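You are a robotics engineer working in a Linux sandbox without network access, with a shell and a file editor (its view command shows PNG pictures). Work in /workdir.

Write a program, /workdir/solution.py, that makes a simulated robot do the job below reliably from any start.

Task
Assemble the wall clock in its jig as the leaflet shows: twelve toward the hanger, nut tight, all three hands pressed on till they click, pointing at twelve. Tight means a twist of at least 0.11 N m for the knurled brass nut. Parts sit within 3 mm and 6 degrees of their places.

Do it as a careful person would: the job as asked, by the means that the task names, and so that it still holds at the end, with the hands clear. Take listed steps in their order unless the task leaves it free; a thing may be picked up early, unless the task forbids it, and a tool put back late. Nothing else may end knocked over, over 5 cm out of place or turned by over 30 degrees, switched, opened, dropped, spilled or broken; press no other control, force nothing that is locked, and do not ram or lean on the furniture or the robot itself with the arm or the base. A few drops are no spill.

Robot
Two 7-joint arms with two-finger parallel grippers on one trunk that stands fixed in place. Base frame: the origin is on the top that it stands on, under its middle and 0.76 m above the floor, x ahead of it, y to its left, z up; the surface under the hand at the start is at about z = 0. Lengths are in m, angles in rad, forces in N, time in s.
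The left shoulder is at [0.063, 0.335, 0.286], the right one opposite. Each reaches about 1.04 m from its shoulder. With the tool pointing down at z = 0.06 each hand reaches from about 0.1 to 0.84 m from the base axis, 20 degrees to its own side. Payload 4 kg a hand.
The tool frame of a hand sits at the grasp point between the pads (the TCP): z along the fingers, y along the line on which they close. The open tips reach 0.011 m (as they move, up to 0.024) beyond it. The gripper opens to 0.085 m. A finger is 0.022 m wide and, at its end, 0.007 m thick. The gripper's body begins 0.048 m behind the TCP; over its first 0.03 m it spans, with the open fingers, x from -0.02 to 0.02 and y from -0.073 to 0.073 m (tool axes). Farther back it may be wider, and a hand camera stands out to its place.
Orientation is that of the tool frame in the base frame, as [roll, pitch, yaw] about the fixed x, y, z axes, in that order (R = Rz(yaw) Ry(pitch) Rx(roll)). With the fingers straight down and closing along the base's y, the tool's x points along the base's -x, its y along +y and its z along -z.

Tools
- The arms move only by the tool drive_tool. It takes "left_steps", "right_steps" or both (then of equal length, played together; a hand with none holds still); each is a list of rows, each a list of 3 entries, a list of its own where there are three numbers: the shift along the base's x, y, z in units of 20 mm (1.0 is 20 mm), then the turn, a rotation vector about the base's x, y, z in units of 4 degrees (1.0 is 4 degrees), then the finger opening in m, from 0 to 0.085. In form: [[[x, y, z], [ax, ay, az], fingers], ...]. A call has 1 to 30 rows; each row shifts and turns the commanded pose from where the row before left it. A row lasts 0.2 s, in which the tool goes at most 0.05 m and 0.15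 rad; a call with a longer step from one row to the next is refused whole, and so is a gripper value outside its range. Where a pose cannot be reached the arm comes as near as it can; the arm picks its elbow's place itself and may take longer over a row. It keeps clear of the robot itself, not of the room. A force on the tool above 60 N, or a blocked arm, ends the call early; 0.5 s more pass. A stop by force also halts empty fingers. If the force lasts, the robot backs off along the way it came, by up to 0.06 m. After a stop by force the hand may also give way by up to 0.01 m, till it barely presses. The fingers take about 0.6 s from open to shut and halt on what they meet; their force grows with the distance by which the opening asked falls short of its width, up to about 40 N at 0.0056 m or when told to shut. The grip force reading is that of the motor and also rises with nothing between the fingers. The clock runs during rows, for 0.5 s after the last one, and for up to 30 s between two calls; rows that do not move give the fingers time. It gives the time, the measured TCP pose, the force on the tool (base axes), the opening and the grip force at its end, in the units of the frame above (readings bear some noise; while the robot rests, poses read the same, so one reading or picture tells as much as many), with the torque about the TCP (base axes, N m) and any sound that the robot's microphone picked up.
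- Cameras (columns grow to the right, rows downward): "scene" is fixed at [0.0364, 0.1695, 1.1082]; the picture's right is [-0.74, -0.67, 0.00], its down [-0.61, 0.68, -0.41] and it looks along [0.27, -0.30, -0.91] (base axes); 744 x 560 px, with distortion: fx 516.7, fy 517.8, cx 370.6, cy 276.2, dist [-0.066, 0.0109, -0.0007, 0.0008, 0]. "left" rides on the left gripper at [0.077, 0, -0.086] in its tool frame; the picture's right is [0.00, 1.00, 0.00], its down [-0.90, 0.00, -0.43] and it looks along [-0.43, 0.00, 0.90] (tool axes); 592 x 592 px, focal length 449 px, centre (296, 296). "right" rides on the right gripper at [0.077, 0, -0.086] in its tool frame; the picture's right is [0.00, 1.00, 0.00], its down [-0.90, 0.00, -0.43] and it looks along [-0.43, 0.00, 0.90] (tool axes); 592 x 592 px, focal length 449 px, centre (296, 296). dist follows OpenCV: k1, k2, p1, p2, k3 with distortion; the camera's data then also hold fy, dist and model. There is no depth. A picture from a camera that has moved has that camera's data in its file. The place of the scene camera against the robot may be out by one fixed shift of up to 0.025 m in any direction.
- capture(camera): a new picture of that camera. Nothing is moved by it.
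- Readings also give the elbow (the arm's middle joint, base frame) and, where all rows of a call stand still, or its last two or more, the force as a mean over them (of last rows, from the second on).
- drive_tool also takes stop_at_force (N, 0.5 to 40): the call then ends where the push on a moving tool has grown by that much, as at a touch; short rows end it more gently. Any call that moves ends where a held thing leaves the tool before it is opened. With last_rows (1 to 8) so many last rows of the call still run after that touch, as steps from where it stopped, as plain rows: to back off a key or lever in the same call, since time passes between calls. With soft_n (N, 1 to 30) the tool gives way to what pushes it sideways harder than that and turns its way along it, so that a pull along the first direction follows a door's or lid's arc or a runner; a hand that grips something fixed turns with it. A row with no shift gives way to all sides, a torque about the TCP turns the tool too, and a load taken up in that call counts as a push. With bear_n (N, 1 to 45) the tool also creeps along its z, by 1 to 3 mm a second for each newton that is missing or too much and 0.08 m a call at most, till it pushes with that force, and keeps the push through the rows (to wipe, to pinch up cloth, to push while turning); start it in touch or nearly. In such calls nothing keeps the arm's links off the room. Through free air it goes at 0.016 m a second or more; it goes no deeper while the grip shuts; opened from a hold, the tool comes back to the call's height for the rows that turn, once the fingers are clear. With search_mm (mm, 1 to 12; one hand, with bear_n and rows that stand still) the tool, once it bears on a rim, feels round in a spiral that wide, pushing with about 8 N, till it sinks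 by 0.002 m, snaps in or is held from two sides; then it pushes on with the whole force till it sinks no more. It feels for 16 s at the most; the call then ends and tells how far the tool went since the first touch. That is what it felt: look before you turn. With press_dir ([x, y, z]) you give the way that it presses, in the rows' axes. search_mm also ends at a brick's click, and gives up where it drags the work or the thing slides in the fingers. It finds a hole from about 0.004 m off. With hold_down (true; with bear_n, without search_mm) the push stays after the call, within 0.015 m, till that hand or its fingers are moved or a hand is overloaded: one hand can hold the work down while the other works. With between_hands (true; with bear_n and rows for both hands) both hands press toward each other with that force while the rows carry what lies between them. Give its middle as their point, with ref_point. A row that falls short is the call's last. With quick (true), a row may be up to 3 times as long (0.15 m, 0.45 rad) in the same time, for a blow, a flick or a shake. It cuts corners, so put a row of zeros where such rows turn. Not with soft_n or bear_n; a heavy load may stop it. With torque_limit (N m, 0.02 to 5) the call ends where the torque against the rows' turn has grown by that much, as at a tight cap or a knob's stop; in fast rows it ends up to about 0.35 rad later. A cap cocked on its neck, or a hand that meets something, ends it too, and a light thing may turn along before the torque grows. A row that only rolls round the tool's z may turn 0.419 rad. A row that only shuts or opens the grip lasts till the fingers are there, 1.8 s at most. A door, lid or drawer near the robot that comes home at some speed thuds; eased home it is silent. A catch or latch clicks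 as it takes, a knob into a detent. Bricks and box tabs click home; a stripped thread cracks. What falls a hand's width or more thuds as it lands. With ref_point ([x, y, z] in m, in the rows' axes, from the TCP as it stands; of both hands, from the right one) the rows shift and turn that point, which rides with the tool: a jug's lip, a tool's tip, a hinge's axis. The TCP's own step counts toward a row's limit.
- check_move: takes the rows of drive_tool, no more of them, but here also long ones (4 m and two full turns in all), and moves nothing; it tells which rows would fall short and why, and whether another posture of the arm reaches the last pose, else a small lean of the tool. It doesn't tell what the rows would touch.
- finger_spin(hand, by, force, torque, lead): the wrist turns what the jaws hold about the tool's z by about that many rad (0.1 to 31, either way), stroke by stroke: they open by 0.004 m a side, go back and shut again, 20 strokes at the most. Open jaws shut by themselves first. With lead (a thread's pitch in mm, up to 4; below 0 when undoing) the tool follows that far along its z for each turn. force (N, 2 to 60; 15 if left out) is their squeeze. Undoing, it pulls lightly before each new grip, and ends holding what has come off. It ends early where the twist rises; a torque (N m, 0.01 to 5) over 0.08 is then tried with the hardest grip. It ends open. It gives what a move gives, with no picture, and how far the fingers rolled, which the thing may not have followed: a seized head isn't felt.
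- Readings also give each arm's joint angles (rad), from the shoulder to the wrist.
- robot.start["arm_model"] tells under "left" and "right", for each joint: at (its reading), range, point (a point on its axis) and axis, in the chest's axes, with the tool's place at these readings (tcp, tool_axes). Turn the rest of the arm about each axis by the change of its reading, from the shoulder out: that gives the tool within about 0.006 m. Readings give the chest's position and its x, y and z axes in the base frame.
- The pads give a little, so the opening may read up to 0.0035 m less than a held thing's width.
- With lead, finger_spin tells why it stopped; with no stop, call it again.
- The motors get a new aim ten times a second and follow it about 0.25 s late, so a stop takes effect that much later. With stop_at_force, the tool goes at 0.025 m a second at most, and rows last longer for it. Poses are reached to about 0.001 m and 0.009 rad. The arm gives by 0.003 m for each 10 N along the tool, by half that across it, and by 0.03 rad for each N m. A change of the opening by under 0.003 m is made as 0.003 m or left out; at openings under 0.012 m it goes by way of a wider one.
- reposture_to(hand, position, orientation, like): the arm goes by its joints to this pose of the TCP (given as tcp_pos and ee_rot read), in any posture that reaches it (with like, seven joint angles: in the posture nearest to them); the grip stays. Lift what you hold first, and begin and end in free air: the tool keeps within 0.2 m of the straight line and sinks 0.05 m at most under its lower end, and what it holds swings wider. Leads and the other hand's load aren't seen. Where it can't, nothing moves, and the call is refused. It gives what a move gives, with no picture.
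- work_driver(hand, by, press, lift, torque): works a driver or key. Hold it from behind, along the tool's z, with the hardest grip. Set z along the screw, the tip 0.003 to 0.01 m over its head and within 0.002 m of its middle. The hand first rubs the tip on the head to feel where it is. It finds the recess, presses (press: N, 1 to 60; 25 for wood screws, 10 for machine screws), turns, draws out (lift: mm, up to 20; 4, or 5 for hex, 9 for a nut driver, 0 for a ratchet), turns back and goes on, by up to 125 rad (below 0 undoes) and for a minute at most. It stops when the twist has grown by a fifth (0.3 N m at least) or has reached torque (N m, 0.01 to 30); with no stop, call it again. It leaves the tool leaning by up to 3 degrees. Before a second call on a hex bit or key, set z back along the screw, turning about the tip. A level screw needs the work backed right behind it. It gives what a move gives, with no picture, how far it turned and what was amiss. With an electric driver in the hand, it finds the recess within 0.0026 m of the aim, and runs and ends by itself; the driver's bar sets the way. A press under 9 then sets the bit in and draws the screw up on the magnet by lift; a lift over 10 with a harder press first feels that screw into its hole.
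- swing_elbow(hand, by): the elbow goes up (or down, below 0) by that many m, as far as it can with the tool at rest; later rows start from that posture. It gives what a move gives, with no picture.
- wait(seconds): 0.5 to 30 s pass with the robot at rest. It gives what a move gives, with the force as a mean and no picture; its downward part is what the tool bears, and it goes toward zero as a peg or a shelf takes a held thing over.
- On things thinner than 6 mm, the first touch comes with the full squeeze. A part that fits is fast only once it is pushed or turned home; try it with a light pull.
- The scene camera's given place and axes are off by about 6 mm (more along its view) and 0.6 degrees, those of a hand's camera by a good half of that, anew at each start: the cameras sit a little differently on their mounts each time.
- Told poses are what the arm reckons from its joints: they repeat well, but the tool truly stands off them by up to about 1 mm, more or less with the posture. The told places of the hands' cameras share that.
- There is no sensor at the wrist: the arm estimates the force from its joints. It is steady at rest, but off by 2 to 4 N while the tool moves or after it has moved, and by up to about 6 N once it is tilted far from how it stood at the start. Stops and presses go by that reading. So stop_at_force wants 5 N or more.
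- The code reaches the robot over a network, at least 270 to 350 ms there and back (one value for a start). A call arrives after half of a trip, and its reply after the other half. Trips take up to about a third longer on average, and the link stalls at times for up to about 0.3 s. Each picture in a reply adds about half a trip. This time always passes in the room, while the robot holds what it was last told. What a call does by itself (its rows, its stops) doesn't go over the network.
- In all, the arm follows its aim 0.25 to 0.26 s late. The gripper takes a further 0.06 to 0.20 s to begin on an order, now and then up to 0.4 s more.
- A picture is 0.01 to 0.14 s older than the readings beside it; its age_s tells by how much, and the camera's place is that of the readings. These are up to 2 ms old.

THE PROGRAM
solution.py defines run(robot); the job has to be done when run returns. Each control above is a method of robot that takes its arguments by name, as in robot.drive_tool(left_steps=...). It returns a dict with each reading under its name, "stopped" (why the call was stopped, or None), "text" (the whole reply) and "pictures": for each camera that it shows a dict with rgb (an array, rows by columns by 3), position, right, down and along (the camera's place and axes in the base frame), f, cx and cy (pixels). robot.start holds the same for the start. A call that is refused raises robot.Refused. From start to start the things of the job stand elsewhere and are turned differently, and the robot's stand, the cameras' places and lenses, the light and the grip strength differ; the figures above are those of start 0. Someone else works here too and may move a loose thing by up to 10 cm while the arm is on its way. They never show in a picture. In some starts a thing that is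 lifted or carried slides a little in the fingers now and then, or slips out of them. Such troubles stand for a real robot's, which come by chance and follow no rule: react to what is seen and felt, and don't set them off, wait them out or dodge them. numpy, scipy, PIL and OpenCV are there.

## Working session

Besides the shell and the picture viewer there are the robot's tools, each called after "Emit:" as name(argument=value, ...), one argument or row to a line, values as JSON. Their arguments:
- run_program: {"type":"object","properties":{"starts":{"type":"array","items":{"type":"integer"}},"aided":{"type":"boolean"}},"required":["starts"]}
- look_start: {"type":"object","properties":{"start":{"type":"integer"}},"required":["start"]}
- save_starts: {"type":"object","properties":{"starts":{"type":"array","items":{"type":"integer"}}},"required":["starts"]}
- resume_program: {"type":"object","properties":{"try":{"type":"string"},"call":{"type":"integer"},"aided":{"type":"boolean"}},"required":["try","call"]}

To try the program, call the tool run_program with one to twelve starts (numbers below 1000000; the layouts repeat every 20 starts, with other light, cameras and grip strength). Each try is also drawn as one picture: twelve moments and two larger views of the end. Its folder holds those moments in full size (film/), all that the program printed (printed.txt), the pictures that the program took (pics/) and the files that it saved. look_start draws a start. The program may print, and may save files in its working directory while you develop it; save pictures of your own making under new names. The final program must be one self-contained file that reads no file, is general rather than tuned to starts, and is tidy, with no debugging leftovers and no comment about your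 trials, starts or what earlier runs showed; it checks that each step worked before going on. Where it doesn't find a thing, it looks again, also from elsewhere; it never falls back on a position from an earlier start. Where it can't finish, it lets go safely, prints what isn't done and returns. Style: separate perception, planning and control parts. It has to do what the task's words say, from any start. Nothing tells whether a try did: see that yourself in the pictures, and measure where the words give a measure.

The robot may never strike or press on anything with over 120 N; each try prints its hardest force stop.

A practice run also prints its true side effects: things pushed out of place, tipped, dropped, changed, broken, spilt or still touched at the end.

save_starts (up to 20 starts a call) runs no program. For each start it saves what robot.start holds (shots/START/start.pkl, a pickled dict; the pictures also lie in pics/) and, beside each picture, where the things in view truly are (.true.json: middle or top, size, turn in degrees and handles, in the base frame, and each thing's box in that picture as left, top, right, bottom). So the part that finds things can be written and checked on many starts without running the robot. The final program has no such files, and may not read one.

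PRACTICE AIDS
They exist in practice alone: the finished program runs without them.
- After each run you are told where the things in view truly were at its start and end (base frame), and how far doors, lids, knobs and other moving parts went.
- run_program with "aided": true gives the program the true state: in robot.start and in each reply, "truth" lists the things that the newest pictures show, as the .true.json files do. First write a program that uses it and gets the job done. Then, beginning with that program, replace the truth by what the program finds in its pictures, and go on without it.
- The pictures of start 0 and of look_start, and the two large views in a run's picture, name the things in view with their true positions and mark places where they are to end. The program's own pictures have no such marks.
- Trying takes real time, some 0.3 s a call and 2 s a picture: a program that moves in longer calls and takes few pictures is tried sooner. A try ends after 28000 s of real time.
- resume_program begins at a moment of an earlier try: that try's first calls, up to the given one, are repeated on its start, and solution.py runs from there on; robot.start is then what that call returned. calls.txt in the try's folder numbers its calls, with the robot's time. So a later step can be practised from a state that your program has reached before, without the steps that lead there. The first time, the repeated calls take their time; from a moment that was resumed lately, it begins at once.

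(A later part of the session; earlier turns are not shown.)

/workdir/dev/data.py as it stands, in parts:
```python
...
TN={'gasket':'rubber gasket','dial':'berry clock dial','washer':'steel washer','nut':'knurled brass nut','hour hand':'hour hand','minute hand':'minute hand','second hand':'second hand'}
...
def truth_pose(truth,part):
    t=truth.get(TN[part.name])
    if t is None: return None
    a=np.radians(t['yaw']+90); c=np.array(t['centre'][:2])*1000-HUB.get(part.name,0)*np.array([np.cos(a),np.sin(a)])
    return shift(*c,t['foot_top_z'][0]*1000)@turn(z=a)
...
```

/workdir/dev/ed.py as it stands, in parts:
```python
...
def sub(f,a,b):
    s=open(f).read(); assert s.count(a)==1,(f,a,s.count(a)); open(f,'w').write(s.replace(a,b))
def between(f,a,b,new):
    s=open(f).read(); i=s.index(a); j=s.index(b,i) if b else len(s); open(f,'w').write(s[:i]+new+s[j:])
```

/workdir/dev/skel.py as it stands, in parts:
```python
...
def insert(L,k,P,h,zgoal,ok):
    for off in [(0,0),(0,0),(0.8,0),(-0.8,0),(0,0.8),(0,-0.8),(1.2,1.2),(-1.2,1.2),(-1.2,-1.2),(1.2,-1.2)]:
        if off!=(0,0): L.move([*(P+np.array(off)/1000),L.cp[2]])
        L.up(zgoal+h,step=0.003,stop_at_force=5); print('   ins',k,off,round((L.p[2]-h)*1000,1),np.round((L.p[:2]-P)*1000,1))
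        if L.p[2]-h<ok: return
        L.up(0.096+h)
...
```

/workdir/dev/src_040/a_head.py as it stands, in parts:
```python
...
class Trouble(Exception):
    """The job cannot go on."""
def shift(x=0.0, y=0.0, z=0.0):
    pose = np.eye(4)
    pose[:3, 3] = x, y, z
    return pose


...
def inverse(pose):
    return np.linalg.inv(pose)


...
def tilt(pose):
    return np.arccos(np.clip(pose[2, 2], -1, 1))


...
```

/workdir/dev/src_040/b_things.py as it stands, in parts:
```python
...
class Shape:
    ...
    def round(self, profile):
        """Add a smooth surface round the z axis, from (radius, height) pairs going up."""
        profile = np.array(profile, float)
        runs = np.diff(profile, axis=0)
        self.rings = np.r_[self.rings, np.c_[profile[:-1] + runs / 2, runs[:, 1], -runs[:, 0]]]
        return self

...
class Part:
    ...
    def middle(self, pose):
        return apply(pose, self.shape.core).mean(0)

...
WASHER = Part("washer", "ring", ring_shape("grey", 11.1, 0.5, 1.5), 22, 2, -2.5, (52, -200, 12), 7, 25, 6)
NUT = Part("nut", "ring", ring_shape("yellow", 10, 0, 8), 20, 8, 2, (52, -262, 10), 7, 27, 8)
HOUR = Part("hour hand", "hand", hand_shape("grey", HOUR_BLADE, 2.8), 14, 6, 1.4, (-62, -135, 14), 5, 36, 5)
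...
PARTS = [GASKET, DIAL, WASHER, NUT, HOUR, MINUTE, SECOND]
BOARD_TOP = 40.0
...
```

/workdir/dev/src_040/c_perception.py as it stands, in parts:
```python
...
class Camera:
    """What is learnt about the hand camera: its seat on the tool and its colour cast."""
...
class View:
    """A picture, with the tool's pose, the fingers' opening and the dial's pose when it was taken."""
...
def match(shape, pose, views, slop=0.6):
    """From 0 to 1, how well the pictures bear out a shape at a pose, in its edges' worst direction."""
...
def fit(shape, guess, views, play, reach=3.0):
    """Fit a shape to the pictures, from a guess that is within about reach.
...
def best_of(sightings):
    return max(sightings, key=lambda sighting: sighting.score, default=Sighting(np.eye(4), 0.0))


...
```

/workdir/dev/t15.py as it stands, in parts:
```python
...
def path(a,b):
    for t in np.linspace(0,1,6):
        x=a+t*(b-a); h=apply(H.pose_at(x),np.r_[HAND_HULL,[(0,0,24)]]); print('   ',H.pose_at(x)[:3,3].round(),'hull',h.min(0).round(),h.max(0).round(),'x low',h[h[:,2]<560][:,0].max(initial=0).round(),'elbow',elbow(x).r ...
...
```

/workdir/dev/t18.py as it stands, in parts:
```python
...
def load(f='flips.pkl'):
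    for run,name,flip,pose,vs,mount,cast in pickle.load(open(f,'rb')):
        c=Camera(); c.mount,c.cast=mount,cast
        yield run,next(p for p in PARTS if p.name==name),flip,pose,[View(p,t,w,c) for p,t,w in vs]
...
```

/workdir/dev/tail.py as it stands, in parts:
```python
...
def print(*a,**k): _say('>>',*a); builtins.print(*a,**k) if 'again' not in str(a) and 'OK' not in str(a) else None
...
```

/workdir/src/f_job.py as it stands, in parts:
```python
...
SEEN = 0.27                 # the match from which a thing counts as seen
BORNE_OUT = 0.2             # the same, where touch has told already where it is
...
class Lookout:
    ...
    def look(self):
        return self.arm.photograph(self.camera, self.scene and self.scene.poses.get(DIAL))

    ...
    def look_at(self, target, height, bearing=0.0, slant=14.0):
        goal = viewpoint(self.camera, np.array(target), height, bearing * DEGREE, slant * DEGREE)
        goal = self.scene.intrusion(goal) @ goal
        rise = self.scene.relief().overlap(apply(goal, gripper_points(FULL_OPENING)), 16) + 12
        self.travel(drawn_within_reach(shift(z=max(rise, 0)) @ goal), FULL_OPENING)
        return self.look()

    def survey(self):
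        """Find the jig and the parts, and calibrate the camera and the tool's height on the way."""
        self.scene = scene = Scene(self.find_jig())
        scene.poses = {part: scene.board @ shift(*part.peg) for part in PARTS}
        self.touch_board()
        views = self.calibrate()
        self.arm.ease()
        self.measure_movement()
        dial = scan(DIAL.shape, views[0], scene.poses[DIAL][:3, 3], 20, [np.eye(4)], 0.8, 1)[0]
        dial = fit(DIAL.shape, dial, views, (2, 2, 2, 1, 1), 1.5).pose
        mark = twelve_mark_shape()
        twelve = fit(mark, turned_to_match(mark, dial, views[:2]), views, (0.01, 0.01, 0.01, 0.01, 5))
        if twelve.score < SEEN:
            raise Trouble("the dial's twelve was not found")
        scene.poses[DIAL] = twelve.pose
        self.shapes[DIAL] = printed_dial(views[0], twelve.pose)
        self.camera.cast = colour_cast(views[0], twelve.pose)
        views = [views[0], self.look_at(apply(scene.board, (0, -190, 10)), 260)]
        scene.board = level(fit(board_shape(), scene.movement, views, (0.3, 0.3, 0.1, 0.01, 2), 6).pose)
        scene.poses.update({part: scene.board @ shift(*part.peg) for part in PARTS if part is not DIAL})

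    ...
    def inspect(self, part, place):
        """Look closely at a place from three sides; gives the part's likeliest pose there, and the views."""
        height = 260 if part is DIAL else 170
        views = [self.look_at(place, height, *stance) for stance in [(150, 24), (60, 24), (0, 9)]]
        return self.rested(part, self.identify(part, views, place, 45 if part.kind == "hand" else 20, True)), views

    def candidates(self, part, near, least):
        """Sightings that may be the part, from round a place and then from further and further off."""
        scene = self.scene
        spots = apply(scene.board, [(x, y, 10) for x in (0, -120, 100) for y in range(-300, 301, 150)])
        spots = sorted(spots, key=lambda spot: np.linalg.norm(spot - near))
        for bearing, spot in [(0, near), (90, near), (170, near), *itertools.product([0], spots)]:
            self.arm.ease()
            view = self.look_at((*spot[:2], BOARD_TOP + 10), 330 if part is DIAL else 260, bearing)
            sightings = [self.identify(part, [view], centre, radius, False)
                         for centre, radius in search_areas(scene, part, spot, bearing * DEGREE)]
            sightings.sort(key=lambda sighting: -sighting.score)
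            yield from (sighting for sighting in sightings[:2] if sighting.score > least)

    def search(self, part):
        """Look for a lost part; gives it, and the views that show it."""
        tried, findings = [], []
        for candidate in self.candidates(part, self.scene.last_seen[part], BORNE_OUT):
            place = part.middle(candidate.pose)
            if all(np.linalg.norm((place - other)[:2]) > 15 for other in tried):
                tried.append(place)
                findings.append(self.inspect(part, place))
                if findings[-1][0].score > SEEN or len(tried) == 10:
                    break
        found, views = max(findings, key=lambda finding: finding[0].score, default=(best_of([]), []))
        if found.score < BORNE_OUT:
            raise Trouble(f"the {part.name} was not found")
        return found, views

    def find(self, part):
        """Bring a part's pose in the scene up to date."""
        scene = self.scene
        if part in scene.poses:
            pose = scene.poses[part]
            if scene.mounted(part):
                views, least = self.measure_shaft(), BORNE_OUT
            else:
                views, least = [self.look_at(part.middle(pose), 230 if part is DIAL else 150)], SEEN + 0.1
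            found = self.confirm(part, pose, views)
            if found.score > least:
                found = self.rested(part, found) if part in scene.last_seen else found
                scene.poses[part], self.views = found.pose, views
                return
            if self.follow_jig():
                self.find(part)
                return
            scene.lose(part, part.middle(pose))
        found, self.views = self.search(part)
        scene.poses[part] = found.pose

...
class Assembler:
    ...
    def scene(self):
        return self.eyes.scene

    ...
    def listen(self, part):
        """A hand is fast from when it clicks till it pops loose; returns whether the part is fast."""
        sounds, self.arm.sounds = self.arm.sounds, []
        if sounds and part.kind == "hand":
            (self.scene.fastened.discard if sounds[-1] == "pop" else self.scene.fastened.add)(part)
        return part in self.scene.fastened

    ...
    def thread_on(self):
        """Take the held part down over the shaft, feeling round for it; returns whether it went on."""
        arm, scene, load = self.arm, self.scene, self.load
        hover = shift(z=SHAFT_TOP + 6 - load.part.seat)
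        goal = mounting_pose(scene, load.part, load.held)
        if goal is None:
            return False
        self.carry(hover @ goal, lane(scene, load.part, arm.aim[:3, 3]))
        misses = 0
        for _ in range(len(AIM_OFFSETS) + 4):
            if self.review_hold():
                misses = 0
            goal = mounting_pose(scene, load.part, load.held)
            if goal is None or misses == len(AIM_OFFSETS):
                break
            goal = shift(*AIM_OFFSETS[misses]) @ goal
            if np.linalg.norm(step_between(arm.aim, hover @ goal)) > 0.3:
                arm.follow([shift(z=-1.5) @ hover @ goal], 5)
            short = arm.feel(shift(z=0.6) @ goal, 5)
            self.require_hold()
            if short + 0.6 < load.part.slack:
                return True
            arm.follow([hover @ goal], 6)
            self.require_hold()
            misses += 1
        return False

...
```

View /workdir/view/a.png

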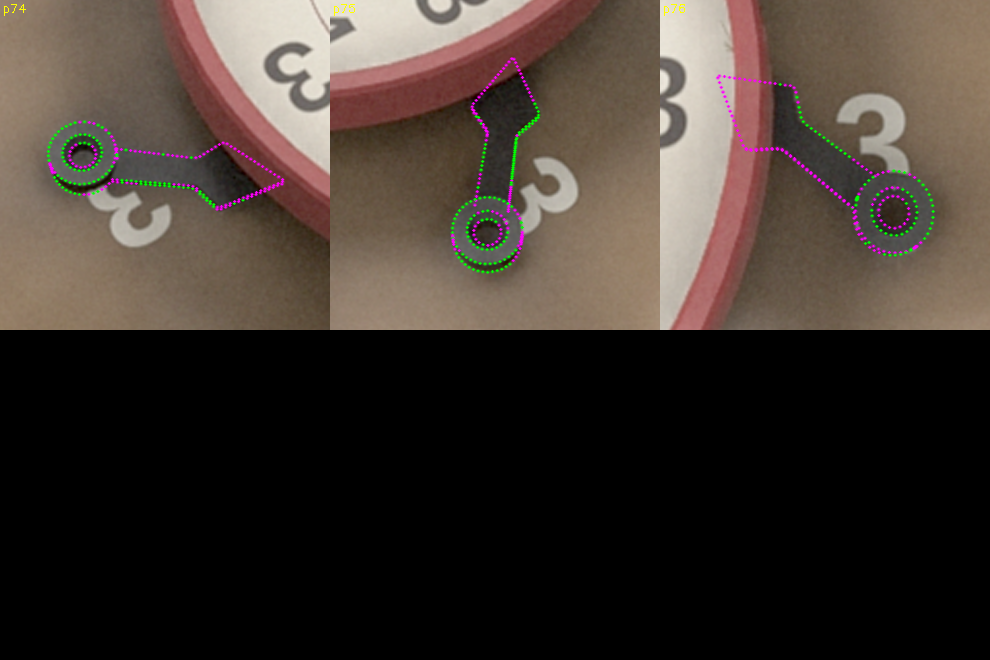

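```bash
cd /workdir; cat > dev/t35.py <<'E'
import re,glob,numpy as np
T=[];F=[]
for f in sorted(glob.glob('runs/0[2-4]*/dbg.txt')):
    for l in open(f):
        m=re.search(r'inspect ([a-z ]+) \[(.*?)\] t\[(.*?)\] h(\S+) (\S+)\s+TRUE \[(.*?)\] z(\S+) h(\S+) t(\S+)',l)
        if m:
            p=np.array(m[2].split(),float); t=np.array(m[6].split(),float); d=np.linalg.norm(p[:2]-t); s=float(m[5])
            (T if d<(6 if m[1]!='dial' else 20) else F).append((s,m[1],round(d),f[5:17],p,m[9]))
print(len(T),len(F))
print('true low',*[x for x in sorted(T,key=lambda x:x[0]) if x[0]<0.3],sep='\n')
print('false high',*[x for x in sorted(F,key=lambda x:-x[0]) if 0.3>x[0]>0.17],sep='\n')
E
python dev/t35.py | cut -c1-150; ls dev/held; cat /tmp/mkheld.log
```

```text
271 45
true low
(0.13, 'second hand', 4, '031_start505', array([308.5, 130.2,  69.8]), '6')
(0.16, 'second hand', 2, '031_start505', array([303.7, 131.8,  62.7]), '6')
(0.17, 'dial', 3, '031_start513', array([415.5,  53.7,  30.4]), '26')
(0.17, 'dial', 3, '031_start513', array([415.3,  54. ,  30.5]), '26')
(0.17, 'dial', 3, '031_start513', array([410.9,  51.6,  25.4]), '26')
(0.17, 'dial', 3, '031_start513', array([415.5,  53.7,  30.5]), '26')
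(0.18, 'dial', 2, '031_start513', array([411.5,  51.7,  25.3]), '26')
(0.18, 'nut', 6, '043_start811', array([296.5, 121.3,  53.4]), '90')
(0.18, 'nut', 5, '043_start811', array([296.5, 122.8,  51.5]), '90')
(0.18, 'nut', 4, '043_start831', array([309.2, 124.1,  48.5]), '0')
(0.21, 'dial', 3, '031_start513', array([410.1,  52. ,  33.3]), '26')
(0.21, 'dial', 3, '031_start513', array([409.9,  52.1,  33.2]), '26')
(0.21, 'dial', 3, '031_start513', array([409.9,  52.2,  33.3]), '26')
(0.21, 'dial', 3, '031_start513', array([409.9,  52.2,  33.4]), '26')
(0.24, 'hour hand', 2, '031_start505', array([283.8,  45.2,  45.1]), '180')
(0.24, 'hour hand', 1, '043_start833', array([293.6, -66.9,  45.8]), '180')
(0.25, 'second hand', 3, '031_start505', array([305.1, 133.7,  78.7]), '6')
(0.25, 'hour hand', 2, '043_start833', array([293.7, -67. ,  45.8]), '180')
(0.26, 'second hand', 1, '031_start506', array([278.2,  32.7,  44.5]), '0')
(0.26, 'second hand', 2, '031_start506', array([277.5,  33.3,  44.8]), '0')
(0.26, 'hour hand', 1, '043_start833', array([293.7, -66.9,  45.8]), '180')
(0.27, 'second hand', 2, '031_start506', array([271.4,  81.3,  73.6]), '177')
false high
(0.27, 'hour hand', 35, '030_start408', array([273.4,  71.1,  65.5]), '165')
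(0.25, 'hour hand', 36, '030_start408', array([274.4,  72.1,  72.7]), '165')
(0.24, 'hour hand', 363, '043_start833', array([ 552.5, -318.6,  -11.3]), '180')
(0.18, 'washer', 71, '038_start707', array([332.1, 100.1,  48. ]), '72')
(0.18, 'hour hand', 165, '043_start833', array([334.9,  93.5,  49.5]), '180')
039_start509.pkl
039_start800.pkl
```

```bash
cd /workdir; cp -r src dev/src_043; python - <<'E'
import sys; sys.path.insert(0,'dev')
from ed import *
sub(J,'''    def survey(self):
''','''    def peer_at(self, target, *stance):
        """Look at a place that may be hard to reach, from as near as the arm gets."""
        try:
            return self.look_at(target, *stance)
        except Setback:
            return self.look()

    def survey(self):
''')
sub(J,"views = [self.look_at(place, height, *stance) for stance in [(150, 24)","views = [self.peer_at(place, height, *stance) for stance in [(150, 24)")
sub(J,"view = self.look_at((*spot[:2], BOARD_TOP + 10), 330 if part","view = self.peer_at((*spot[:2], BOARD_TOP + 10), 330 if part")
between(J,'    def search(self, part):','    def find(self, part):','''    def search(self, part):
        """Look for a lost part; gives it, and the views that show it."""
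        def credit(finding):
            """Near where the part was lost, a fainter match will do."""
            return finding[0].score + 0.04 * (np.linalg.norm((part.middle(finding[0].pose) - near)[:2]) < 100)

        near, tried, findings = self.scene.last_seen[part], [], []
        for candidate in self.candidates(part, near, BORNE_OUT):
            place = part.middle(candidate.pose)
            if all(np.linalg.norm((place - other)[:2]) > 15 for other in tried):
                tried.append(place)
                findings.append(self.inspect(part, place))
                if credit(findings[-1]) > SEEN or len(tried) == 10:
                    break
        found, views = max(findings, key=credit, default=(best_of([]), []))
        if found.score < BORNE_OUT:
            raise Trouble(f"the {part.name} was not found")
        return found, views

''')
E
cat dev/ed.py; grep -n "def search" -A22 src/f_job.py; ls dev/held; cat /tmp/mkheld.log
```

```text
B,C,P,K,J=['/workdir/src/%s.py'%n for n in ('b_things','c_perception','d_planning','e_control','f_job')]
def sub(f,a,b):
    s=open(f).read(); assert s.count(a)==1,(f,a,s.count(a)); open(f,'w').write(s.replace(a,b))
def between(f,a,b,new):
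    s=open(f).read(); i=s.index(a); j=s.index(b,i) if b else len(s); open(f,'w').write(s[:i]+new+s[j:])
208:    def search(self, part):
209-        """Look for a lost part; gives it, and the views that show it."""
210-        def credit(finding):
211-            """Near where the part was lost, a fainter match will do."""
212-            return finding[0].score + 0.04 * (np.linalg.norm((part.middle(finding[0].pose) - near)[:2]) < 100)
213-
214-        near, tried, findings = self.scene.last_seen[part], [], []
215-        for candidate in self.candidates(part, near, BORNE_OUT):
216-            place = part.middle(candidate.pose)
217-            if all(np.linalg.norm((place - other)[:2]) > 15 for other in tried):
218-                tried.append(place)
219-                findings.append(self.inspect(part, place))
220-                if credit(findings[-1]) > SEEN or len(tried) == 10:
221-                    break
222-        found, views = max(findings, key=credit, default=(best_of([]), []))
223-        if found.score < BORNE_OUT:
224-            raise Trouble(f"the {part.name} was not found")
225-        return found, views
226-
227-    def find(self, part):
228-        """Bring a part's pose in the scene up to date."""
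229-        scene = self.scene
230-        if part in scene.poses:
039_start509.pkl
039_start800.pkl
```

```bash
cd /workdir; grep -H " held " runs/03[5-9]*/dbg.txt runs/04*/dbg.txt | sed 's/runs\///; s/\/dbg.txt//' | python -c "
import sys,re,numpy as np
n=0
for l in sys.stdin:
    m=re.search(r'held ([a-z ]+) \[(.*?)\] \[(.*?)\]',l); d=np.array(m[2].split(),float); r=np.array(m[3].split(),float); n+=1
    if np.linalg.norm(d)>1.2: print(l.rstrip()[:150])
print(n)
" | head -150
```

```text
035_start700:[111 c63 p21]  held dial [ 1.  -1.3  0.4] [ 0.4  1.2 -0.6]
035_start700:[615 c213 p58]  held second hand [ 5.6 -0.   0.9] [0.1 3.  0.2]
035_start701:[110 c63 p21]  held dial [-0.9 -1.7  5.5] [ 4.  -0.4  0.5]
035_start701:[113 c65 p22]  held dial [-0.7 -2.2  7.6] [ 5.8 -0.2  0.4]
035_start702:[115 c65 p21]  held dial [ 0.8 -1.3  1.8] [ 1.7  0.2 -0. ]
035_start703:[114 c65 p21]  held dial [ 1.7 -1.1  0.7] [ 0.9  1.3 -0.2]
035_start705:[140 c79 p25]  held dial [-0.6 -1.1 -0.2] [ 0.4 -0.2  0.4]
035_start705:[210 c107 p32]  held dial [ 0.3 -1.1 -0.4] [ 0.3  0.3 -0.4]Traceback (most recent call last):
  File "<string>", line 5, in <module>
    m=re.search(r'held ([a-z ]+) \[(.*?)\] \[(.*?)\]',l); d=np.array(m[2].split(),float); r=np.array(m[3].split(),float); n+=1
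                                                                     ~^^^
TypeError: 'NoneType' object is not subscriptable
```

```bash
cd /workdir; grep -H " held " runs/03[5-9]*/dbg.txt runs/04*/dbg.txt | sed 's/runs\///; s/\/dbg.txt//' | grep -v "held dial" | python -c "
import sys,re,numpy as np
n=0
for l in sys.stdin:
    m=re.search(r'held ([a-z ]+) \[(.*?)\] \[(.*?)\]',l)
    if not m: continue
    d=np.array(m[2].split(),float); r=np.array(m[3].split(),float); n+=1
    if np.linalg.norm(d)>1.2: print(l.rstrip()[:150])
print(n)
" | head -150
```

```text
035_start700:[615 c213 p58]  held second hand [ 5.6 -0.   0.9] [0.1 3.  0.2]
035_start705:[748 c257 p71]  held minute hand [0.4 1.3 0.1] [ 1.7 -0.   0.3]
035_start705:[821 c277 p73]  held minute hand [-1.4  0.1 -0.2] [-1.1  4.   0.4]
035_start710:[189 c102 p33]  held nut [-1.5 -0.5 -0.3] [ 0.  -0.8 -0. ]
035_start710:[1556 c711 p197]  held nut [-4.3  0.1  0.3] [ -1.3 -20.5   0.1]
035_start710:[1559 c713 p198]  held nut [-3.2 -0.1 -0.6] [  0.  -18.8  -0. ]
037_start704:[612 c217 p59]  held minute hand [-1.4  0.2 -0.1] [ 0.6  0.9 -0.2]  TRUE [194. -68.] z62 h0 t1
037_start709:[88 c47 p16]  held gasket [-1.2  0.2 -0.5] [-0.1 -2.1 -0.1]  TRUE [255. 130.] z100 h0 t0
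038_start707:[343 c182 p55]  held washer [-2.  -0.2 -1.4] [17.1 -4.3 -0. ]  TRUE [269. 133.] z99 h0 t19
038_start709:[476 c226 p73]  held washer [-1.1 -0.7 -0.1] [ 1.4 -0.2 -0.1]  TRUE [321. -69.] z61 h4 t2
038_start710:[200 c103 p34]  held washer [-1.8 -0.5 -0.1] [ 2.2 -0.5 -0.3]  TRUE [ 399. -113.] z62 h10 t3
040_start814:[163 c89 p30]  held washer [-1.5 -0.  -0.2] [-0.1 -1.6  0. ]  TRUE [255. 131.] z100 h0 t2
040_start814:[204 c110 p36]  held nut [1.6 0.2 0.5] [-1.   1.9  0. ]  TRUE [254. 130.] z95 h0 t1
040_start817:[167 c85 p28]  held washer [-1.5  0.  -0.4] [-1.  -3.7  0.1]  TRUE [255. 131.] z100 h0 t2
043_start811:[264 c134 p42]  held nut [1.7 0.6 0.5] [-2.   1.1  0. ]  TRUE [305. 131.] z95 h0 t2
043_start811:[407 c219 p65]  held nut [-0.2  1.1  1. ] [-11.9   0.8   0.3]  TRUE [305. 138.] z105 h1 t14
043_start811:[467 c244 p73]  held nut [-1.5  0.1 -2.8] [-1.1 -2.9  0.3]  TRUE [305. 138.] z110 h0 t4
043_start831:[279 c139 p44]  held washer [-1.5 -0.3  0.2] [ 0.4 -0.6 -0.1]  TRUE [323.  29.] z42 h-4 t0
043_start831:[334 c166 p52]  held nut [1.5 0.1 0.5] [-0.7  1.1  0. ]  TRUE [306. 130.] z95 h0 t1
043_start831:[419 c225 p67]  held nut [-7.5 -0.3 -1.8] [  4.  -19.2  -0.5]  TRUE [342. 257.] z73 h0 t0
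043_start831:[477 c251 p75]  held nut [-1.2  0.  -3.6] [-0.5 -0.7 -0.3]  TRUE [305. 136.] z112 h-1 t1
043_start833:[128 c68 p23]  held gasket [-1.  -0.1 -0.8] [ 3.  -2.1  0.8]  TRUE [313. -25.] z54 h4 t6
043_start834:[79 c45 p15]  held gasket [-1.7 -0.  -0.2] [-0.2 -0.8  0.1]  TRUE [307.  -4.] z62 h0 t0
043_start834:[213 c110 p35]  held washer [-2.2 -0.   0.2] [-0.2 -0.5  0.1]  TRUE [274. -57.] z43 h0 t0
043_start834:[267 c138 p43]  held nut [-1.8 -0.1 -0.3] [ 0.2 -0.3 -0. ]  TRUE [ 307. -131.] z63 h0 t0
043_start834:[685 c239 p60]  held hour hand [-1.4  0.  -0.1] [-0.5  0.6  0.1]  TRUE [193.5  -5. ] z61 h0 t1
043_start834:[744 c268 p68]  held minute hand [-1.3 -0.1  0. ] [ 0.6  0.7 -0.1]  TRUE [193. -67.] z61 h0 t1
043_start837:[260 c125 p41]  held washer [-1.3 -0.2  0.1] [ 0.1 -0.4 -0.1]  TRUE [ 274. -101.] z44 h-2 t0
160
```

```bash
sleep 560; ls /workdir/dev/held | wc -l; cat /tmp/mkheld.log
```

```text
17
```

```bash
cd /workdir/dev; ls held; cat > t36.py <<'E'
from data import *
recs=[r for f in sorted(glob.glob('held/*.pkl')) for r in pickle.load(open(f,'rb'))]
def mkview(r):
    c=Camera(); c.mount=r['mount']; c.cast=r['cast']
    v=View(dict(r['pic'],rgb=cv2.imdecode(r['pic']['rgb'],1)),r['tool'],r['width'],c,r['dial']); v.name='%s c%d'%(r['run'][:3]+r['run'][9:],r['call']); return v
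PART={p.name:p for p in PARTS}
def true_held(r):
    t=r['truth']; part=PART[r['part']]
    if not t or 'foot_top_z' not in t: return None
    return t
if __name__=='__main__':
    print(len(recs))
    for r in recs:
        if r['part']=='dial' or not r['truth']: continue
        t=r['truth']; part=PART[r['part']]; w=r['tool']@r['result']; w0=r['tool']@r['held']
        tp=truth_pose({TN[part.name]:t},part)
        print(r['run'][:3],r['run'][9:],r['call'],'%-11s'%r['part'],'held',r['held'][:3,3],'d',(r['result']-r['held'])[:3,3],'err',(w-tp)[:3,3],'tilt',t['tilt'],'%.0f'%np.degrees(tilt(w)))
E
python t36.py > /tmp/t36.txt; head -3 /tmp/t36.txt; python - <<'E'
import re,numpy as np
for l in open('/tmp/t36.txt'):
    m=re.search(r'err \[(.*?)\]',l)
    if m:
        e=np.array(m[1].split(),float)
        if abs(e[2])>1.5: print(l.rstrip())
E
```

```text
039_start509.pkl
039_start800.pkl
039_start801.pkl
039_start802.pkl
039_start803.pkl
039_start804.pkl
039_start805.pkl
039_start806.pkl
039_start807.pkl
039_start808.pkl
039_start809.pkl
039_start810.pkl
040_start811.pkl
040_start812.pkl
040_start813.pkl
040_start814.pkl
040_start815.pkl
040_start816.pkl
269
039 509 45 gasket      held [ 0.3 -0.  20.7] d [-0.1 -0.5  0.2] err [0.3 0.9 0.5] tilt 1 1
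039 509 47 gasket      held [ 0.2 -0.5 20.9] d [-0.1  0.   0.2] err [ 0.6  1.1 -0.5] tilt 1 0
039 509 83 washer      held [ 0.  -0.  20.3] d [ 0.  -0.6  0.1] err [0.3 1.2 1.8] tilt 5 4
039 509 85 washer      held [ 0.1 -0.6 20.4] d [ 0.4 -0.1  0.1] err [0.6 0.5 1.7] tilt 3 0
039 800 184 hour hand   held [-0.   0.  25.1] d [-0.2  0.   0.1] err [ 1.2  1.4 -1.6] tilt 0 0
039 803 217 minute hand held [-0.5 -0.  25.3] d [ 0.1 -0.1  0.1] err [-0.3 -0.8  1.6] tilt 3 3
039 806 205 hour hand   held [-0.5 -0.  25.4] d [-0.7  0.3 -0.1] err [-0.3  0.5 -1.9] tilt 2 1
039 808 85 washer      held [-0.4  0.  20.9] d [0.4 0.  0. ] err [-2.1  0.2  1.7] tilt 3 1
039 809 263 minute hand held [-0.1  0.1 25.5] d [ 0.1 -0.1  0.2] err [1.2 0.3 5.1] tilt 5 5
039 810 181 hour hand   held [ 0.3  0.  25.2] d [-0.5  0.1  0. ] err [ 0.1 -0.6 -1.6] tilt 0 1
040 811 368 nut         held [ 0.1 -0.  25.5] d [-0.9  0.2 -0.1] err [ 1.2 -0.6 -1.8] tilt 0 0
040 811 371 nut         held [-0.8  0.2 25.3] d [-0.1  0.1  0.1] err [ 1.2 -1.1 -1.6] tilt 0 0
040 811 464 hour hand   held [ 0.1 -0.  25.1] d [-0.6  0.1 -0.1] err [ 1.  -0.8 -1.7] tilt 1 1
040 811 472 hour hand   held [-0.6  0.1 25.1] d [-0.1  0.   0.1] err [ 1.7 -1.2 -1.8] tilt 1 0
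040 811 530 second hand held [-0.2 -0.  25.2] d [-0.1  0.1  0.1] err [ 1.1 -0.5 -1.6] tilt 0 0
040 813 81 washer      held [ 0.5 -0.  21.5] d [-0.5  0.3  0.1] err [1.4 0.3 1.6] tilt 3 3
040 814 89 washer      held [-0.4 -0.2 20.3] d [-1.5 -0.  -0.2] err [ 0.9 -1.3 -2.1] tilt 2 2
040 814 110 nut         held [ 0.3 -0.2 25.3] d [1.6 0.2 0.5] err [-2.4 -1.8  2.4] tilt 1 2
040 814 114 nut         held [ 1.9 -0.1 25.9] d [0.1 0.1 0.3] err [-2.9 -1.6  2.3] tilt 2 1
040 814 228 minute hand held [ 0.1 -0.2 24.8] d [ 0.  -0.   0.1] err [-0.6 -1.7  2.4] tilt 3 3
040 815 85 washer      held [ 0.1 -0.1 20.5] d [ 0.1 -0.1  0. ] err [ 0.9 -1.7  1.8] tilt 3 2
040 816 45 gasket      held [ 0.4 -0.  21.2] d [-0.4 -0.3 -0.1] err [ 0.7 -2.6 -1.7] tilt 1 1
040 816 47 gasket      held [ 0.  -0.3 21.1] d [ 0.   0.  -0.1] err [ 0.5 -2.5 -1.6] tilt 1 0
040 816 180 hour hand   held [-0.3 -0.  25.5] d [-0.5 -0.3 -0. ] err [ 0.4 -2.9 -1.9] tilt 0 0
040 816 222 minute hand held [ 0.4  0.  24.7] d [-0.4 -0.3  0. ] err [ 0.9 -2.4 -1.9] tilt 0 0
040 816 224 minute hand held [-0.  -0.3 24.7] d [-0.  -0.   0.1] err [ 1.  -2.7 -1.9] tilt 1 0
```

```bash
cd /workdir/dev; cat > t37.py <<'E'
from t36 import *
out=[]
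for r in recs:
    if r['part']=='dial': continue
    part=PART[r['part']]; v=mkview(r); sh=part.shape; held=r['held']; T=v.tool
    h0=fit(sh,T@held,[v],(1.0,1.0,0.4,2.5,4),1.5)
    hz=best_of([fit(sh,T@shift(z=z)@held,[v],(0.3,1.0,1.5,2.5,4),1.5) for z in (1.5,3,4.5,6)])
    fr=fit(sh,h0.pose,[v],(3,1,3,2.5,4),1.5)
    d=lambda s:(inverse(T)@s.pose-held)[:3,3]
    out.append((r['part'],d(fr)[2]))
    if d(h0)[0]>0.6 or hz.score>h0.score+0.02 and d(hz)[2]>1:
        print(v.name,'%-11s'%r['part'],'nom %.2f'%match(sh,T@held,[v]),'h0',d(h0),'%.2f'%h0.score,'hz',d(hz),'%.2f'%hz.score,'free',d(fr),'%.2f'%fr.score,flush=True)
for p in PART:
    z=np.array([o[1] for o in out if o[0]==p])
    if len(z): print(p,len(z),'free z mean %.2f sd %.2f'%(z.mean(),z.std()),np.sort(z)[[0,1,-3,-2,-1]])
E
python t37.py
```

```text
039802 c344 second hand nom 0.54 h0 [-0.   0.   0.1] 0.52 hz [0.2 0.5 8. ] 0.54 free [-1.   0.1  1.9] 0.47
039804 c287 second hand nom 0.47 h0 [-0.  -0.   0.1] 0.44 hz [0.2 0.  8.3] 0.57 free [-1.3 -0.1  2.1] 0.39
039805 c246 second hand nom 0.49 h0 [ 0.  -0.1  0.1] 0.42 hz [0.2 0.1 8.7] 0.57 free [-1.2 -0.1  2.4] 0.41
039808 c103 nut         nom 0.17 h0 [ 0.6 -0.   0.4] 0.56 hz [-0.2 -0.1  1.5] 0.57 free [-0.4 -0.1  1.7] 0.56
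039810 c291 second hand nom 0.22 h0 [ 1.  -0.1  0.2] 0.54 hz [-0.1 -0.1  2. ] 0.53 free [-0.3 -0.1  2.6] 0.53
040811 c350 washer      nom 0.41 h0 [-0.1 -0.   0.1] 0.43 hz [-0.3 -0.   1.9] 0.49 free [-0.8 -0.   1.3] 0.39
040813 c250 second hand nom 0.53 h0 [-0.1  0.   0. ] 0.51 hz [0.2 0.2 8.6] 0.56 free [-0.9 -0.   1.3] 0.51
040814 c110 nut         nom 0.01 h0 [1.6 0.2 0.5] 0.41 hz [-0.2  0.   3.4] 0.47 free [-0.3  0.1  3.4] 0.46
040815 c177 hour hand   nom 0.21 h0 [ 0.7 -0.2  0.1] 0.49 hz [ 0.  -0.2  1.1] 0.48 free [ 0.7 -0.2  0.2] 0.49
gasket 38 free z mean 0.16 sd 0.38 [-0.9 -0.5  0.7  0.9  0.9]
washer 39 free z mean 0.79 sd 0.64 [-1.7 -0.8  1.4  1.5  1.8]
nut 40 free z mean 1.12 sd 0.66 [-0.1  0.2  1.9  2.8  3.4]
hour hand 41 free z mean 0.70 sd 0.64 [-0.4 -0.3  1.9  1.9  2.1]
minute hand 42 free z mean 1.48 sd 0.37 [0.6 0.6 2.  2.  2. ]
second hand 39 free z mean 1.53 sd 0.53 [0.2 0.6 2.5 2.6 2.6]
```

```bash
cd /workdir/dev; python t36.py > /tmp/t36.txt; grep -E "^039 810|^039 808|^040 814|^040 815" /tmp/t36.txt; grep -E "second" ../runs/039_start810/dbg.txt | cut -c1-200
```

```text
039 808 45 gasket      held [ 0.1 -0.  20.8] d [-0.1  0.   0. ] err [-1.1  0.5 -0.6] tilt 1 0
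039 808 47 gasket      held [-0.   0.  20.8] d [0. 0. 0.] err [-1.2  0.5 -0.3] tilt 0 0
039 808 83 washer      held [-0.2 -0.  20.8] d [-0.2  0.   0.1] err [-1.1  0.9  1.5] tilt 2 3
039 808 85 washer      held [-0.4  0.  20.9] d [0.4 0.  0. ] err [-2.1  0.2  1.7] tilt 3 1
039 808 103 nut         held [ 0.3  0.  24.8] d [ 0.6 -0.   0.4] err [-1.9  0.8  0.4] tilt 1 2
039 808 106 nut         held [ 0.9 -0.  25.1] d [-0.   0.   0.2] err [-2.   0.3  0.9] tilt 2 0
039 808 184 hour hand   held [ 0.  -0.  25.1] d [-0.1 -0.   0. ] err [-1.   1.  -0.3] tilt 0 0
039 808 186 hour hand   held [-0.1 -0.  25.1] d [-0.1  0.   0.1] err [-0.9  0.3 -0.7] tilt 0 0
039 808 213 minute hand held [-0.2 -0.  24.8] d [-0.3  0.   0.1] err [-0.6  0.8 -0.8] tilt 2 1
039 808 215 minute hand held [-0.5  0.  24.8] d [-0.1  0.   0.1] err [-0.1  0.3 -0.9] tilt 1 1
039 808 242 second hand held [-0.5 -0.  24.8] d [-0.1  0.   0. ] err [-0.6  0.8 -0.1] tilt 1 1
039 808 245 second hand held [-0.7  0.  24.8] d [-0.1  0.   0. ] err [-0.6  0.4 -0.7] tilt 0 0
039 810 43 gasket      held [ 0.3 -0.  20.8] d [-1.  -0.1 -0.1] err [-0.6 -0.2  0.8] tilt 4 3
039 810 45 gasket      held [-0.7 -0.1 20.7] d [0. 0. 0.] err [-1.4 -0.5 -0.4] tilt 1 1
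039 810 81 washer      held [-0.1 -0.  20.9] d [-0.6  0.1  0. ] err [-0.7 -0.7  1.3] tilt 3 3
039 810 83 washer      held [-0.8  0.1 20.9] d [0.2 0.  0.1] err [-1.1 -0.7  0.7] tilt 2 1
039 810 101 nut         held [ 0.5 -0.  25.8] d [-0.1  0.   0.2] err [-1.1 -0.3 -0.2] tilt 0 1
039 810 104 nut         held [ 0.4  0.  26.1] d [-0.1  0.1  0.2] err [-1.1 -0.7  0.1] tilt 1 1
039 810 181 hour hand   held [ 0.3  0.  25.2] d [-0.5  0.1  0. ] err [ 0.1 -0.6 -1.6] tilt 0 1
039 810 183 hour hand   held [-0.2  0.1 25.2] d [-0.2  0.   0.1] err [-0.6 -0.  -1. ] tilt 1 0
039 810 223 minute hand held [-0.1  0.  25.1] d [0.2 0.1 0.2] err [-1.2 -0.8  0.8] tilt 1 1
039 810 225 minute hand held [ 0.1  0.1 25.2] d [-0.   0.   0.1] err [-0.9  0.2 -0.4] tilt 0 1
039 810 253 second hand held [ 0.1 -0.  25.1] d [-0.4  0.1  0. ] err [-0.2 -0.5 -0.3] tilt 1 0
039 810 289 second hand held [ 3.  -0.  25.8] d [-0.9  0.  -0.1] err [ 0.  -0.7 -0.2] tilt 2 1
039 810 291 second hand held [ 2.1  0.  25.7] d [ 1.  -0.1  0.2] err [-1.1 -0.  -0.8] tilt 1 4
040 814 45 gasket      held [ 0.4 -0.  21.2] d [-0.6 -0.3 -0.1] err [-1.1 -2.4  0. ] tilt 4 3
040 814 47 gasket      held [-0.1 -0.3 21.1] d [ 0.1  0.  -0. ] err [-1.  -1.5 -0.6] tilt 1 0
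040 814 87 washer      held [-0.2  0.  20.2] d [-0.2 -0.2  0.1] err [-0.9 -2.1  0.1] tilt 0 2
040 814 89 washer      held [-0.4 -0.2 20.3] d [-1.5 -0.  -0.2] err [ 0.9 -1.3 -2.1] tilt 2 2
040 814 107 nut         held [ 0.1 -0.  25.1] d [ 0.2 -0.2  0.2] err [-1.6 -2.  -0.2] tilt 1 1
040 814 110 nut         held [ 0.3 -0.2 25.3] d [1.6 0.2 0.5] err [-2.4 -1.8  2.4] tilt 1 2
040 814 114 nut         held [ 1.9 -0.1 25.9] d [0.1 0.1 0.3] err [-2.9 -1.6  2.3] tilt 2 1
040 814 194 hour hand   held [-0.2 -0.  25.1] d [-0.9 -0.2 -0.1] err [-0.8 -1.5 -1.5] tilt 4 2
040 814 196 hour hand   held [-1.1 -0.2 25. ] d [-0.  -0.1  0. ] err [-0.6 -1.9 -0.8] tilt 2 1
040 814 226 minute hand held [ 0.5 -0.  24.7] d [-0.3 -0.2  0.1] err [-1.3 -2.  -0.9] tilt 0 0
040 814 228 minute hand held [ 0.1 -0.2 24.8] d [ 0.  -0.   0.1] err [-0.6 -1.7  2.4] tilt 3 3
040 814 257 second hand held [ 0.3 -0.  24.9] d [ 0.4 -0.2  0.1] err [-2.  -2.   0.2] tilt 0 1
040 814 260 second hand held [ 0.7 -0.2 24.9] d [ 0.  -0.1  0. ] err [-1.1 -2.   0.9] tilt 1 1
040 815 43 gasket      held [ 0.3 -0.  21. ] d [-0.  -0.1 -0. ] err [ 1.4 -1.5 -0.4] tilt 1 1
040 815 45 gasket      held [ 0.2 -0.1 21. ] d [ 0.1  0.  -0. ] err [ 1.6 -2.  -0.7] tilt 0 0
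040 815 83 washer      held [-0.2 -0.  20.3] d [ 0.3 -0.1  0.2] err [ 1.2 -1.8  1.3] tilt 0 3
040 815 85 washer      held [ 0.1 -0.1 20.5] d [ 0.1 -0.1  0. ] err [ 0.9 -1.7  1.8] tilt 3 2
040 815 102 nut         held [-0.2  0.  25.2] d [-0.2 -0.2  0.2] err [ 0.6 -2.1  0.4] tilt 0 1
040 815 105 nut         held [-0.3 -0.2 25.4] d [-0.   0.1  0.2] err [ 1.4 -1.5 -0. ] tilt 1 1
040 815 177 hour hand   held [-0.3 -0.  25.2] d [ 0.7 -0.2  0.1] err [ 1.6 -2.  -1.1] tilt 0 0
040 815 179 hour hand   held [ 0.5 -0.2 25.3] d [-0.1 -0.   0.1] err [ 1.2 -1.4 -0.7] tilt 1 0
040 815 206 minute hand held [-0.9 -0.  24.8] d [ 0.4 -0.1  0.2] err [ 0.9 -1.8 -0.5] tilt 0 1
040 815 208 minute hand held [-0.5 -0.1 24.9] d [-0.  -0.   0.1] err [ 0.8 -1.5 -0.6] tilt 0 1
040 815 235 second hand held [ 0.2 -0.  25.8] d [-0.5 -0.1 -0. ] err [ 1.9 -1.5 -0.6] tilt 1 0
040 815 238 second hand held [-0.3 -0.1 25.8] d [-0.  -0.1  0. ] err [ 2.2 -1.8 -1.4] tilt 0 0
[689 c254 p68] >> second hand: stopped in row 17 (left hand): the held thing left the tool; the commanded pose is now the measured one; trying again
[722 c267 p73]  inspect second hand [280.3 -56.9  39.7] t[-0. -4.] h-3.0 0.49  TRUE [281.5 -56.5] z40 h-3 t0
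[722 c267 p73]  grasp second hand (array([283.8, -57.3,  65. ]), array([-3.,  0., -0.]), 'cost 1.7 open 28 spare 1.6', array([0., 0., 3.]), np.False_)
[743 c269 p74]  confirm second hand 4 [280.3 -56.9  39.8] t[ 0. -4.] h-3.0 0.39  TRUE [281.5 -56.5] z40 h-3 t0
[743 c269 p74] >> second hand: it is no longer where it was; trying again
[776 c282 p79]  inspect second hand [280.4 -56.5  39.9] t[-0. -6.] h-3.0 0.48  TRUE [281.5 -56.5] z40 h-3 t0
[776 c282 p79]  grasp second hand (array([283.9, -57. ,  65.1]), array([-3.,  0., -0.]), 'cost 1.9 open 28 spare 1.6', array([0., 0., 3.]), np.False_)
[794 c284 p80]  confirm second hand 4 [280.4 -56.6  39.3] t[-0. -5.] h-3.0 0.39  TRUE [281.5 -56.5] z40 h-3 t0
[801 c289 p81]  held second hand [-0.9  0.  -0.1] [ 0.1 -1.   0.6]  TRUE [281.6 -56. ] z43 h-4 t2
[807 c291 p82]  held second hand [ 1.  -0.1  0.2] [-0.3  3.6 -0.1]  TRUE [303.5  79. ] z99 h0 t1
[822 c299 p84]  confirm second hand 2 [303.2  80.   88.3] t[5. 2.] h-1.9 0.48  TRUE [304.5  81. ] z84 h-2 t6
[849 c312 p86]  confirm second hand 2 [304.1  79.5  87.1] t[0. 1.] h-1.5 0.52  TRUE [304.5  79.5] z88 h-1 t0
```

```bash
cd /workdir; python - <<'E'
import sys; sys.path.insert(0,'dev')
from ed import *
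sub(B,"(52, -262, 10), 7, 27, 8)","(52, -262, 10), 7, 27, 12)")
sub(J,"if short + 0.6 < load.part.slack:","if short + 0.6 < load.part.slack or self.listen(load.part):")
E
sleep 500; ls dev/held | wc -l; cat /tmp/mkheld.log
```

```text
29
```

```bash
sleep 300; cd /workdir/dev; ls held | wc -l; cat /tmp/mkheld.log; pgrep -f mkheld | wc -l;  python t36.py > /tmp/t36.txt; python - <<'E'
import re,numpy as np
prev=None
for l in open('/tmp/t36.txt'):
    m=re.search(r'^(\d+ \d+) (\d+) (.{11}) held \[(.*?)\] d \[(.*?)\] err \[(.*?)\] tilt (\d+) (\d+)',l)
    if m:
        d=np.array(m[5].split(),float); e=np.array(m[6].split(),float)
        same=prev and prev[0]==(m[1],m[3]) and int(m[2])-prev[1]<5
        if np.linalg.norm(d)>1.1 or same and abs(e[2]-prev[2][2])>1.6: print(l.rstrip(), '| prev err',prev[2] if same else None)
        prev=((m[1],m[3]),int(m[2]),e)
E
```

```text
33
3
039 803 217 minute hand held [-0.5 -0.  25.3] d [ 0.1 -0.1  0.1] err [-0.3 -0.8  1.6] tilt 3 3 | prev err [ 0.5 -0.9 -0.8]
039 809 263 minute hand held [-0.1  0.1 25.5] d [ 0.1 -0.1  0.2] err [1.2 0.3 5.1] tilt 5 5 | prev err [1.4 0.6 0.3]
040 811 348 washer      held [ 8.8  0.  23.9] d [-1.1  0.2  0.3] err [ 0.9 -0.6  0.5] tilt 0 2 | prev err None
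040 814 89 washer      held [-0.4 -0.2 20.3] d [-1.5 -0.  -0.2] err [ 0.9 -1.3 -2.1] tilt 2 2 | prev err [-0.9 -2.1  0.1]
040 814 110 nut         held [ 0.3 -0.2 25.3] d [1.6 0.2 0.5] err [-2.4 -1.8  2.4] tilt 1 2 | prev err [-1.6 -2.  -0.2]
040 814 228 minute hand held [ 0.1 -0.2 24.8] d [ 0.  -0.   0.1] err [-0.6 -1.7  2.4] tilt 3 3 | prev err [-1.3 -2.  -0.9]
040 817 85 washer      held [-0.6 -0.7 20.5] d [-1.5  0.  -0.4] err [ 0.7 -0.8 -1.5] tilt 2 4 | prev err [-1.  -0.4  0.7]
040 818 198 hour hand   held [ 1.1 -0.2 25.2] d [-0.2 -0.1  0.2] err [-0.8 -0.3 -0.9] tilt 1 1 | prev err [-1.2  0.5  2.6]
040 818 272 minute hand held [ 7.1 -0.4 26. ] d [-0.  -0.   0.1] err [-0.4  0.4 -0.4] tilt 2 1 | prev err [-0.7  0.2  2.8]
040 821 45 gasket      held [-0.6 -0.3 21.2] d [-0.5  0.  -0.6] err [ 1.   0.8 -2. ] tilt 1 2 | prev err [-0.   1.4  0.3]
043 811 134 nut         held [ 0.1 -0.  25.6] d [1.7 0.6 0.5] err [-1.  -0.9  2.5] tilt 2 2 | prev err [ 0.5 -1.2 -0.7]
043 811 150 nut         held [ 1.7  0.3 26.7] d [-0.2 -0.1  0.5] err [-0.9 -1.   0.9] tilt 0 3 | prev err [-1.2 -0.9  2.8]
043 811 166 nut         held [ 0.2  0.4 27.9] d [-0.   0.2  0.2] err [ 1.  -0.8 -0.3] tilt 2 2 | prev err [ 0.1 -0.9  1.8]
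043 811 193 nut         held [ 0.7  0.6 28.3] d [-0.5  0.2 -0.1] err [  1.5  -0.6 -10.8] tilt 0 13 | prev err [ 1.3 -1.   0.3]
043 811 219 nut         held [ 0.2  0.  25.8] d [-0.2  1.1  1. ] err [ 1.4 -0.4  1.9] tilt 14 13 | prev err [ 1.  -1.4 -0.6]
043 811 244 nut         held [ 0.4  0.  25.6] d [-1.5  0.1 -2.8] err [ 2.6 -1.3 -1.2] tilt 4 4 | prev err [ 1.  -1.1 -1.2]
043 830 214 washer      held [10.3  0.  23.5] d [-1.1  0.   0.1] err [-1.  -0.3  0.7] tilt 180 3 | prev err None
043 830 346 hour hand   held [ 0.5 -0.1 25.1] d [-0.1 -0.   0.1] err [-0.5 -0.5 -0.6] tilt 1 0 | prev err [-1.4 -1.   3.1]
043 831 139 washer      held [ 9.2 -0.  23.7] d [-1.5 -0.3  0.2] err [-1.2 -0.7  0.5] tilt 0 2 | prev err None
043 831 166 nut         held [-0.  -0.2 25.9] d [1.5 0.1 0.5] err [-2.8 -0.9  2.4] tilt 1 1 | prev err [-1.6 -0.7  0.1]
043 831 186 nut         held [ 1.  -0.  27.2] d [0.2 0.2 0.2] err [-1.7 -1.   0.6] tilt 2 1 | prev err [-1.3 -1.2  3. ]
043 831 225 nut         held [ 1.3  0.4 28.3] d [-7.5 -0.3 -1.8] err [ 6.1 -0.9 -8.8] tilt 0 7 | prev err [-0.2 -0.8 -0.1]
043 831 251 nut         held [ 0.3 -0.1 26.1] d [-1.2  0.  -3.6] err [ 0.4 -1.  -1.9] tilt 1 2 | prev err [-0.9 -1.2 -0.5]
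043 832 45 gasket      held [-0.7 -0.  20.8] d [1.1 0.3 0.2] err [ 1.  -0.4  0.3] tilt 1 1 | prev err None
043 832 363 minute hand held [-7.1  0.4 25.4] d [-0.2  0.   0.2] err [ 1.3  0.1 -0.3] tilt 3 1 | prev err [ 1.3 -0.6  3. ]
043 834 45 gasket      held [ 1.1  0.  20.8] d [-1.7 -0.  -0.2] err [-1.2 -1.3 -0.7] tilt 0 1 | prev err None
043 834 110 washer      held [ 9.3  0.  24. ] d [-2.2 -0.   0.2] err [ 0.  -0.3 -0.6] tilt 0 2 | prev err None
043 834 138 nut         held [-0.1  0.  25.6] d [-1.8 -0.1 -0.3] err [-1.1 -1.  -1. ] tilt 0 1 | prev err None
043 834 239 hour hand   held [ 0.1 -0.  24.7] d [-1.4  0.  -0.1] err [-1.2 -1.4  0.4] tilt 1 0 | prev err None
043 834 268 minute hand held [-0.2  0.  25.1] d [-1.3 -0.1  0. ] err [-1.2 -1.2 -0.2] tilt 1 1 | prev err None
043 837 125 washer      held [ 9.7  0.  24.6] d [-1.3 -0.2  0.1] err [ 0.8  1.4 -0.6] tilt 0 2 | prev err None
```

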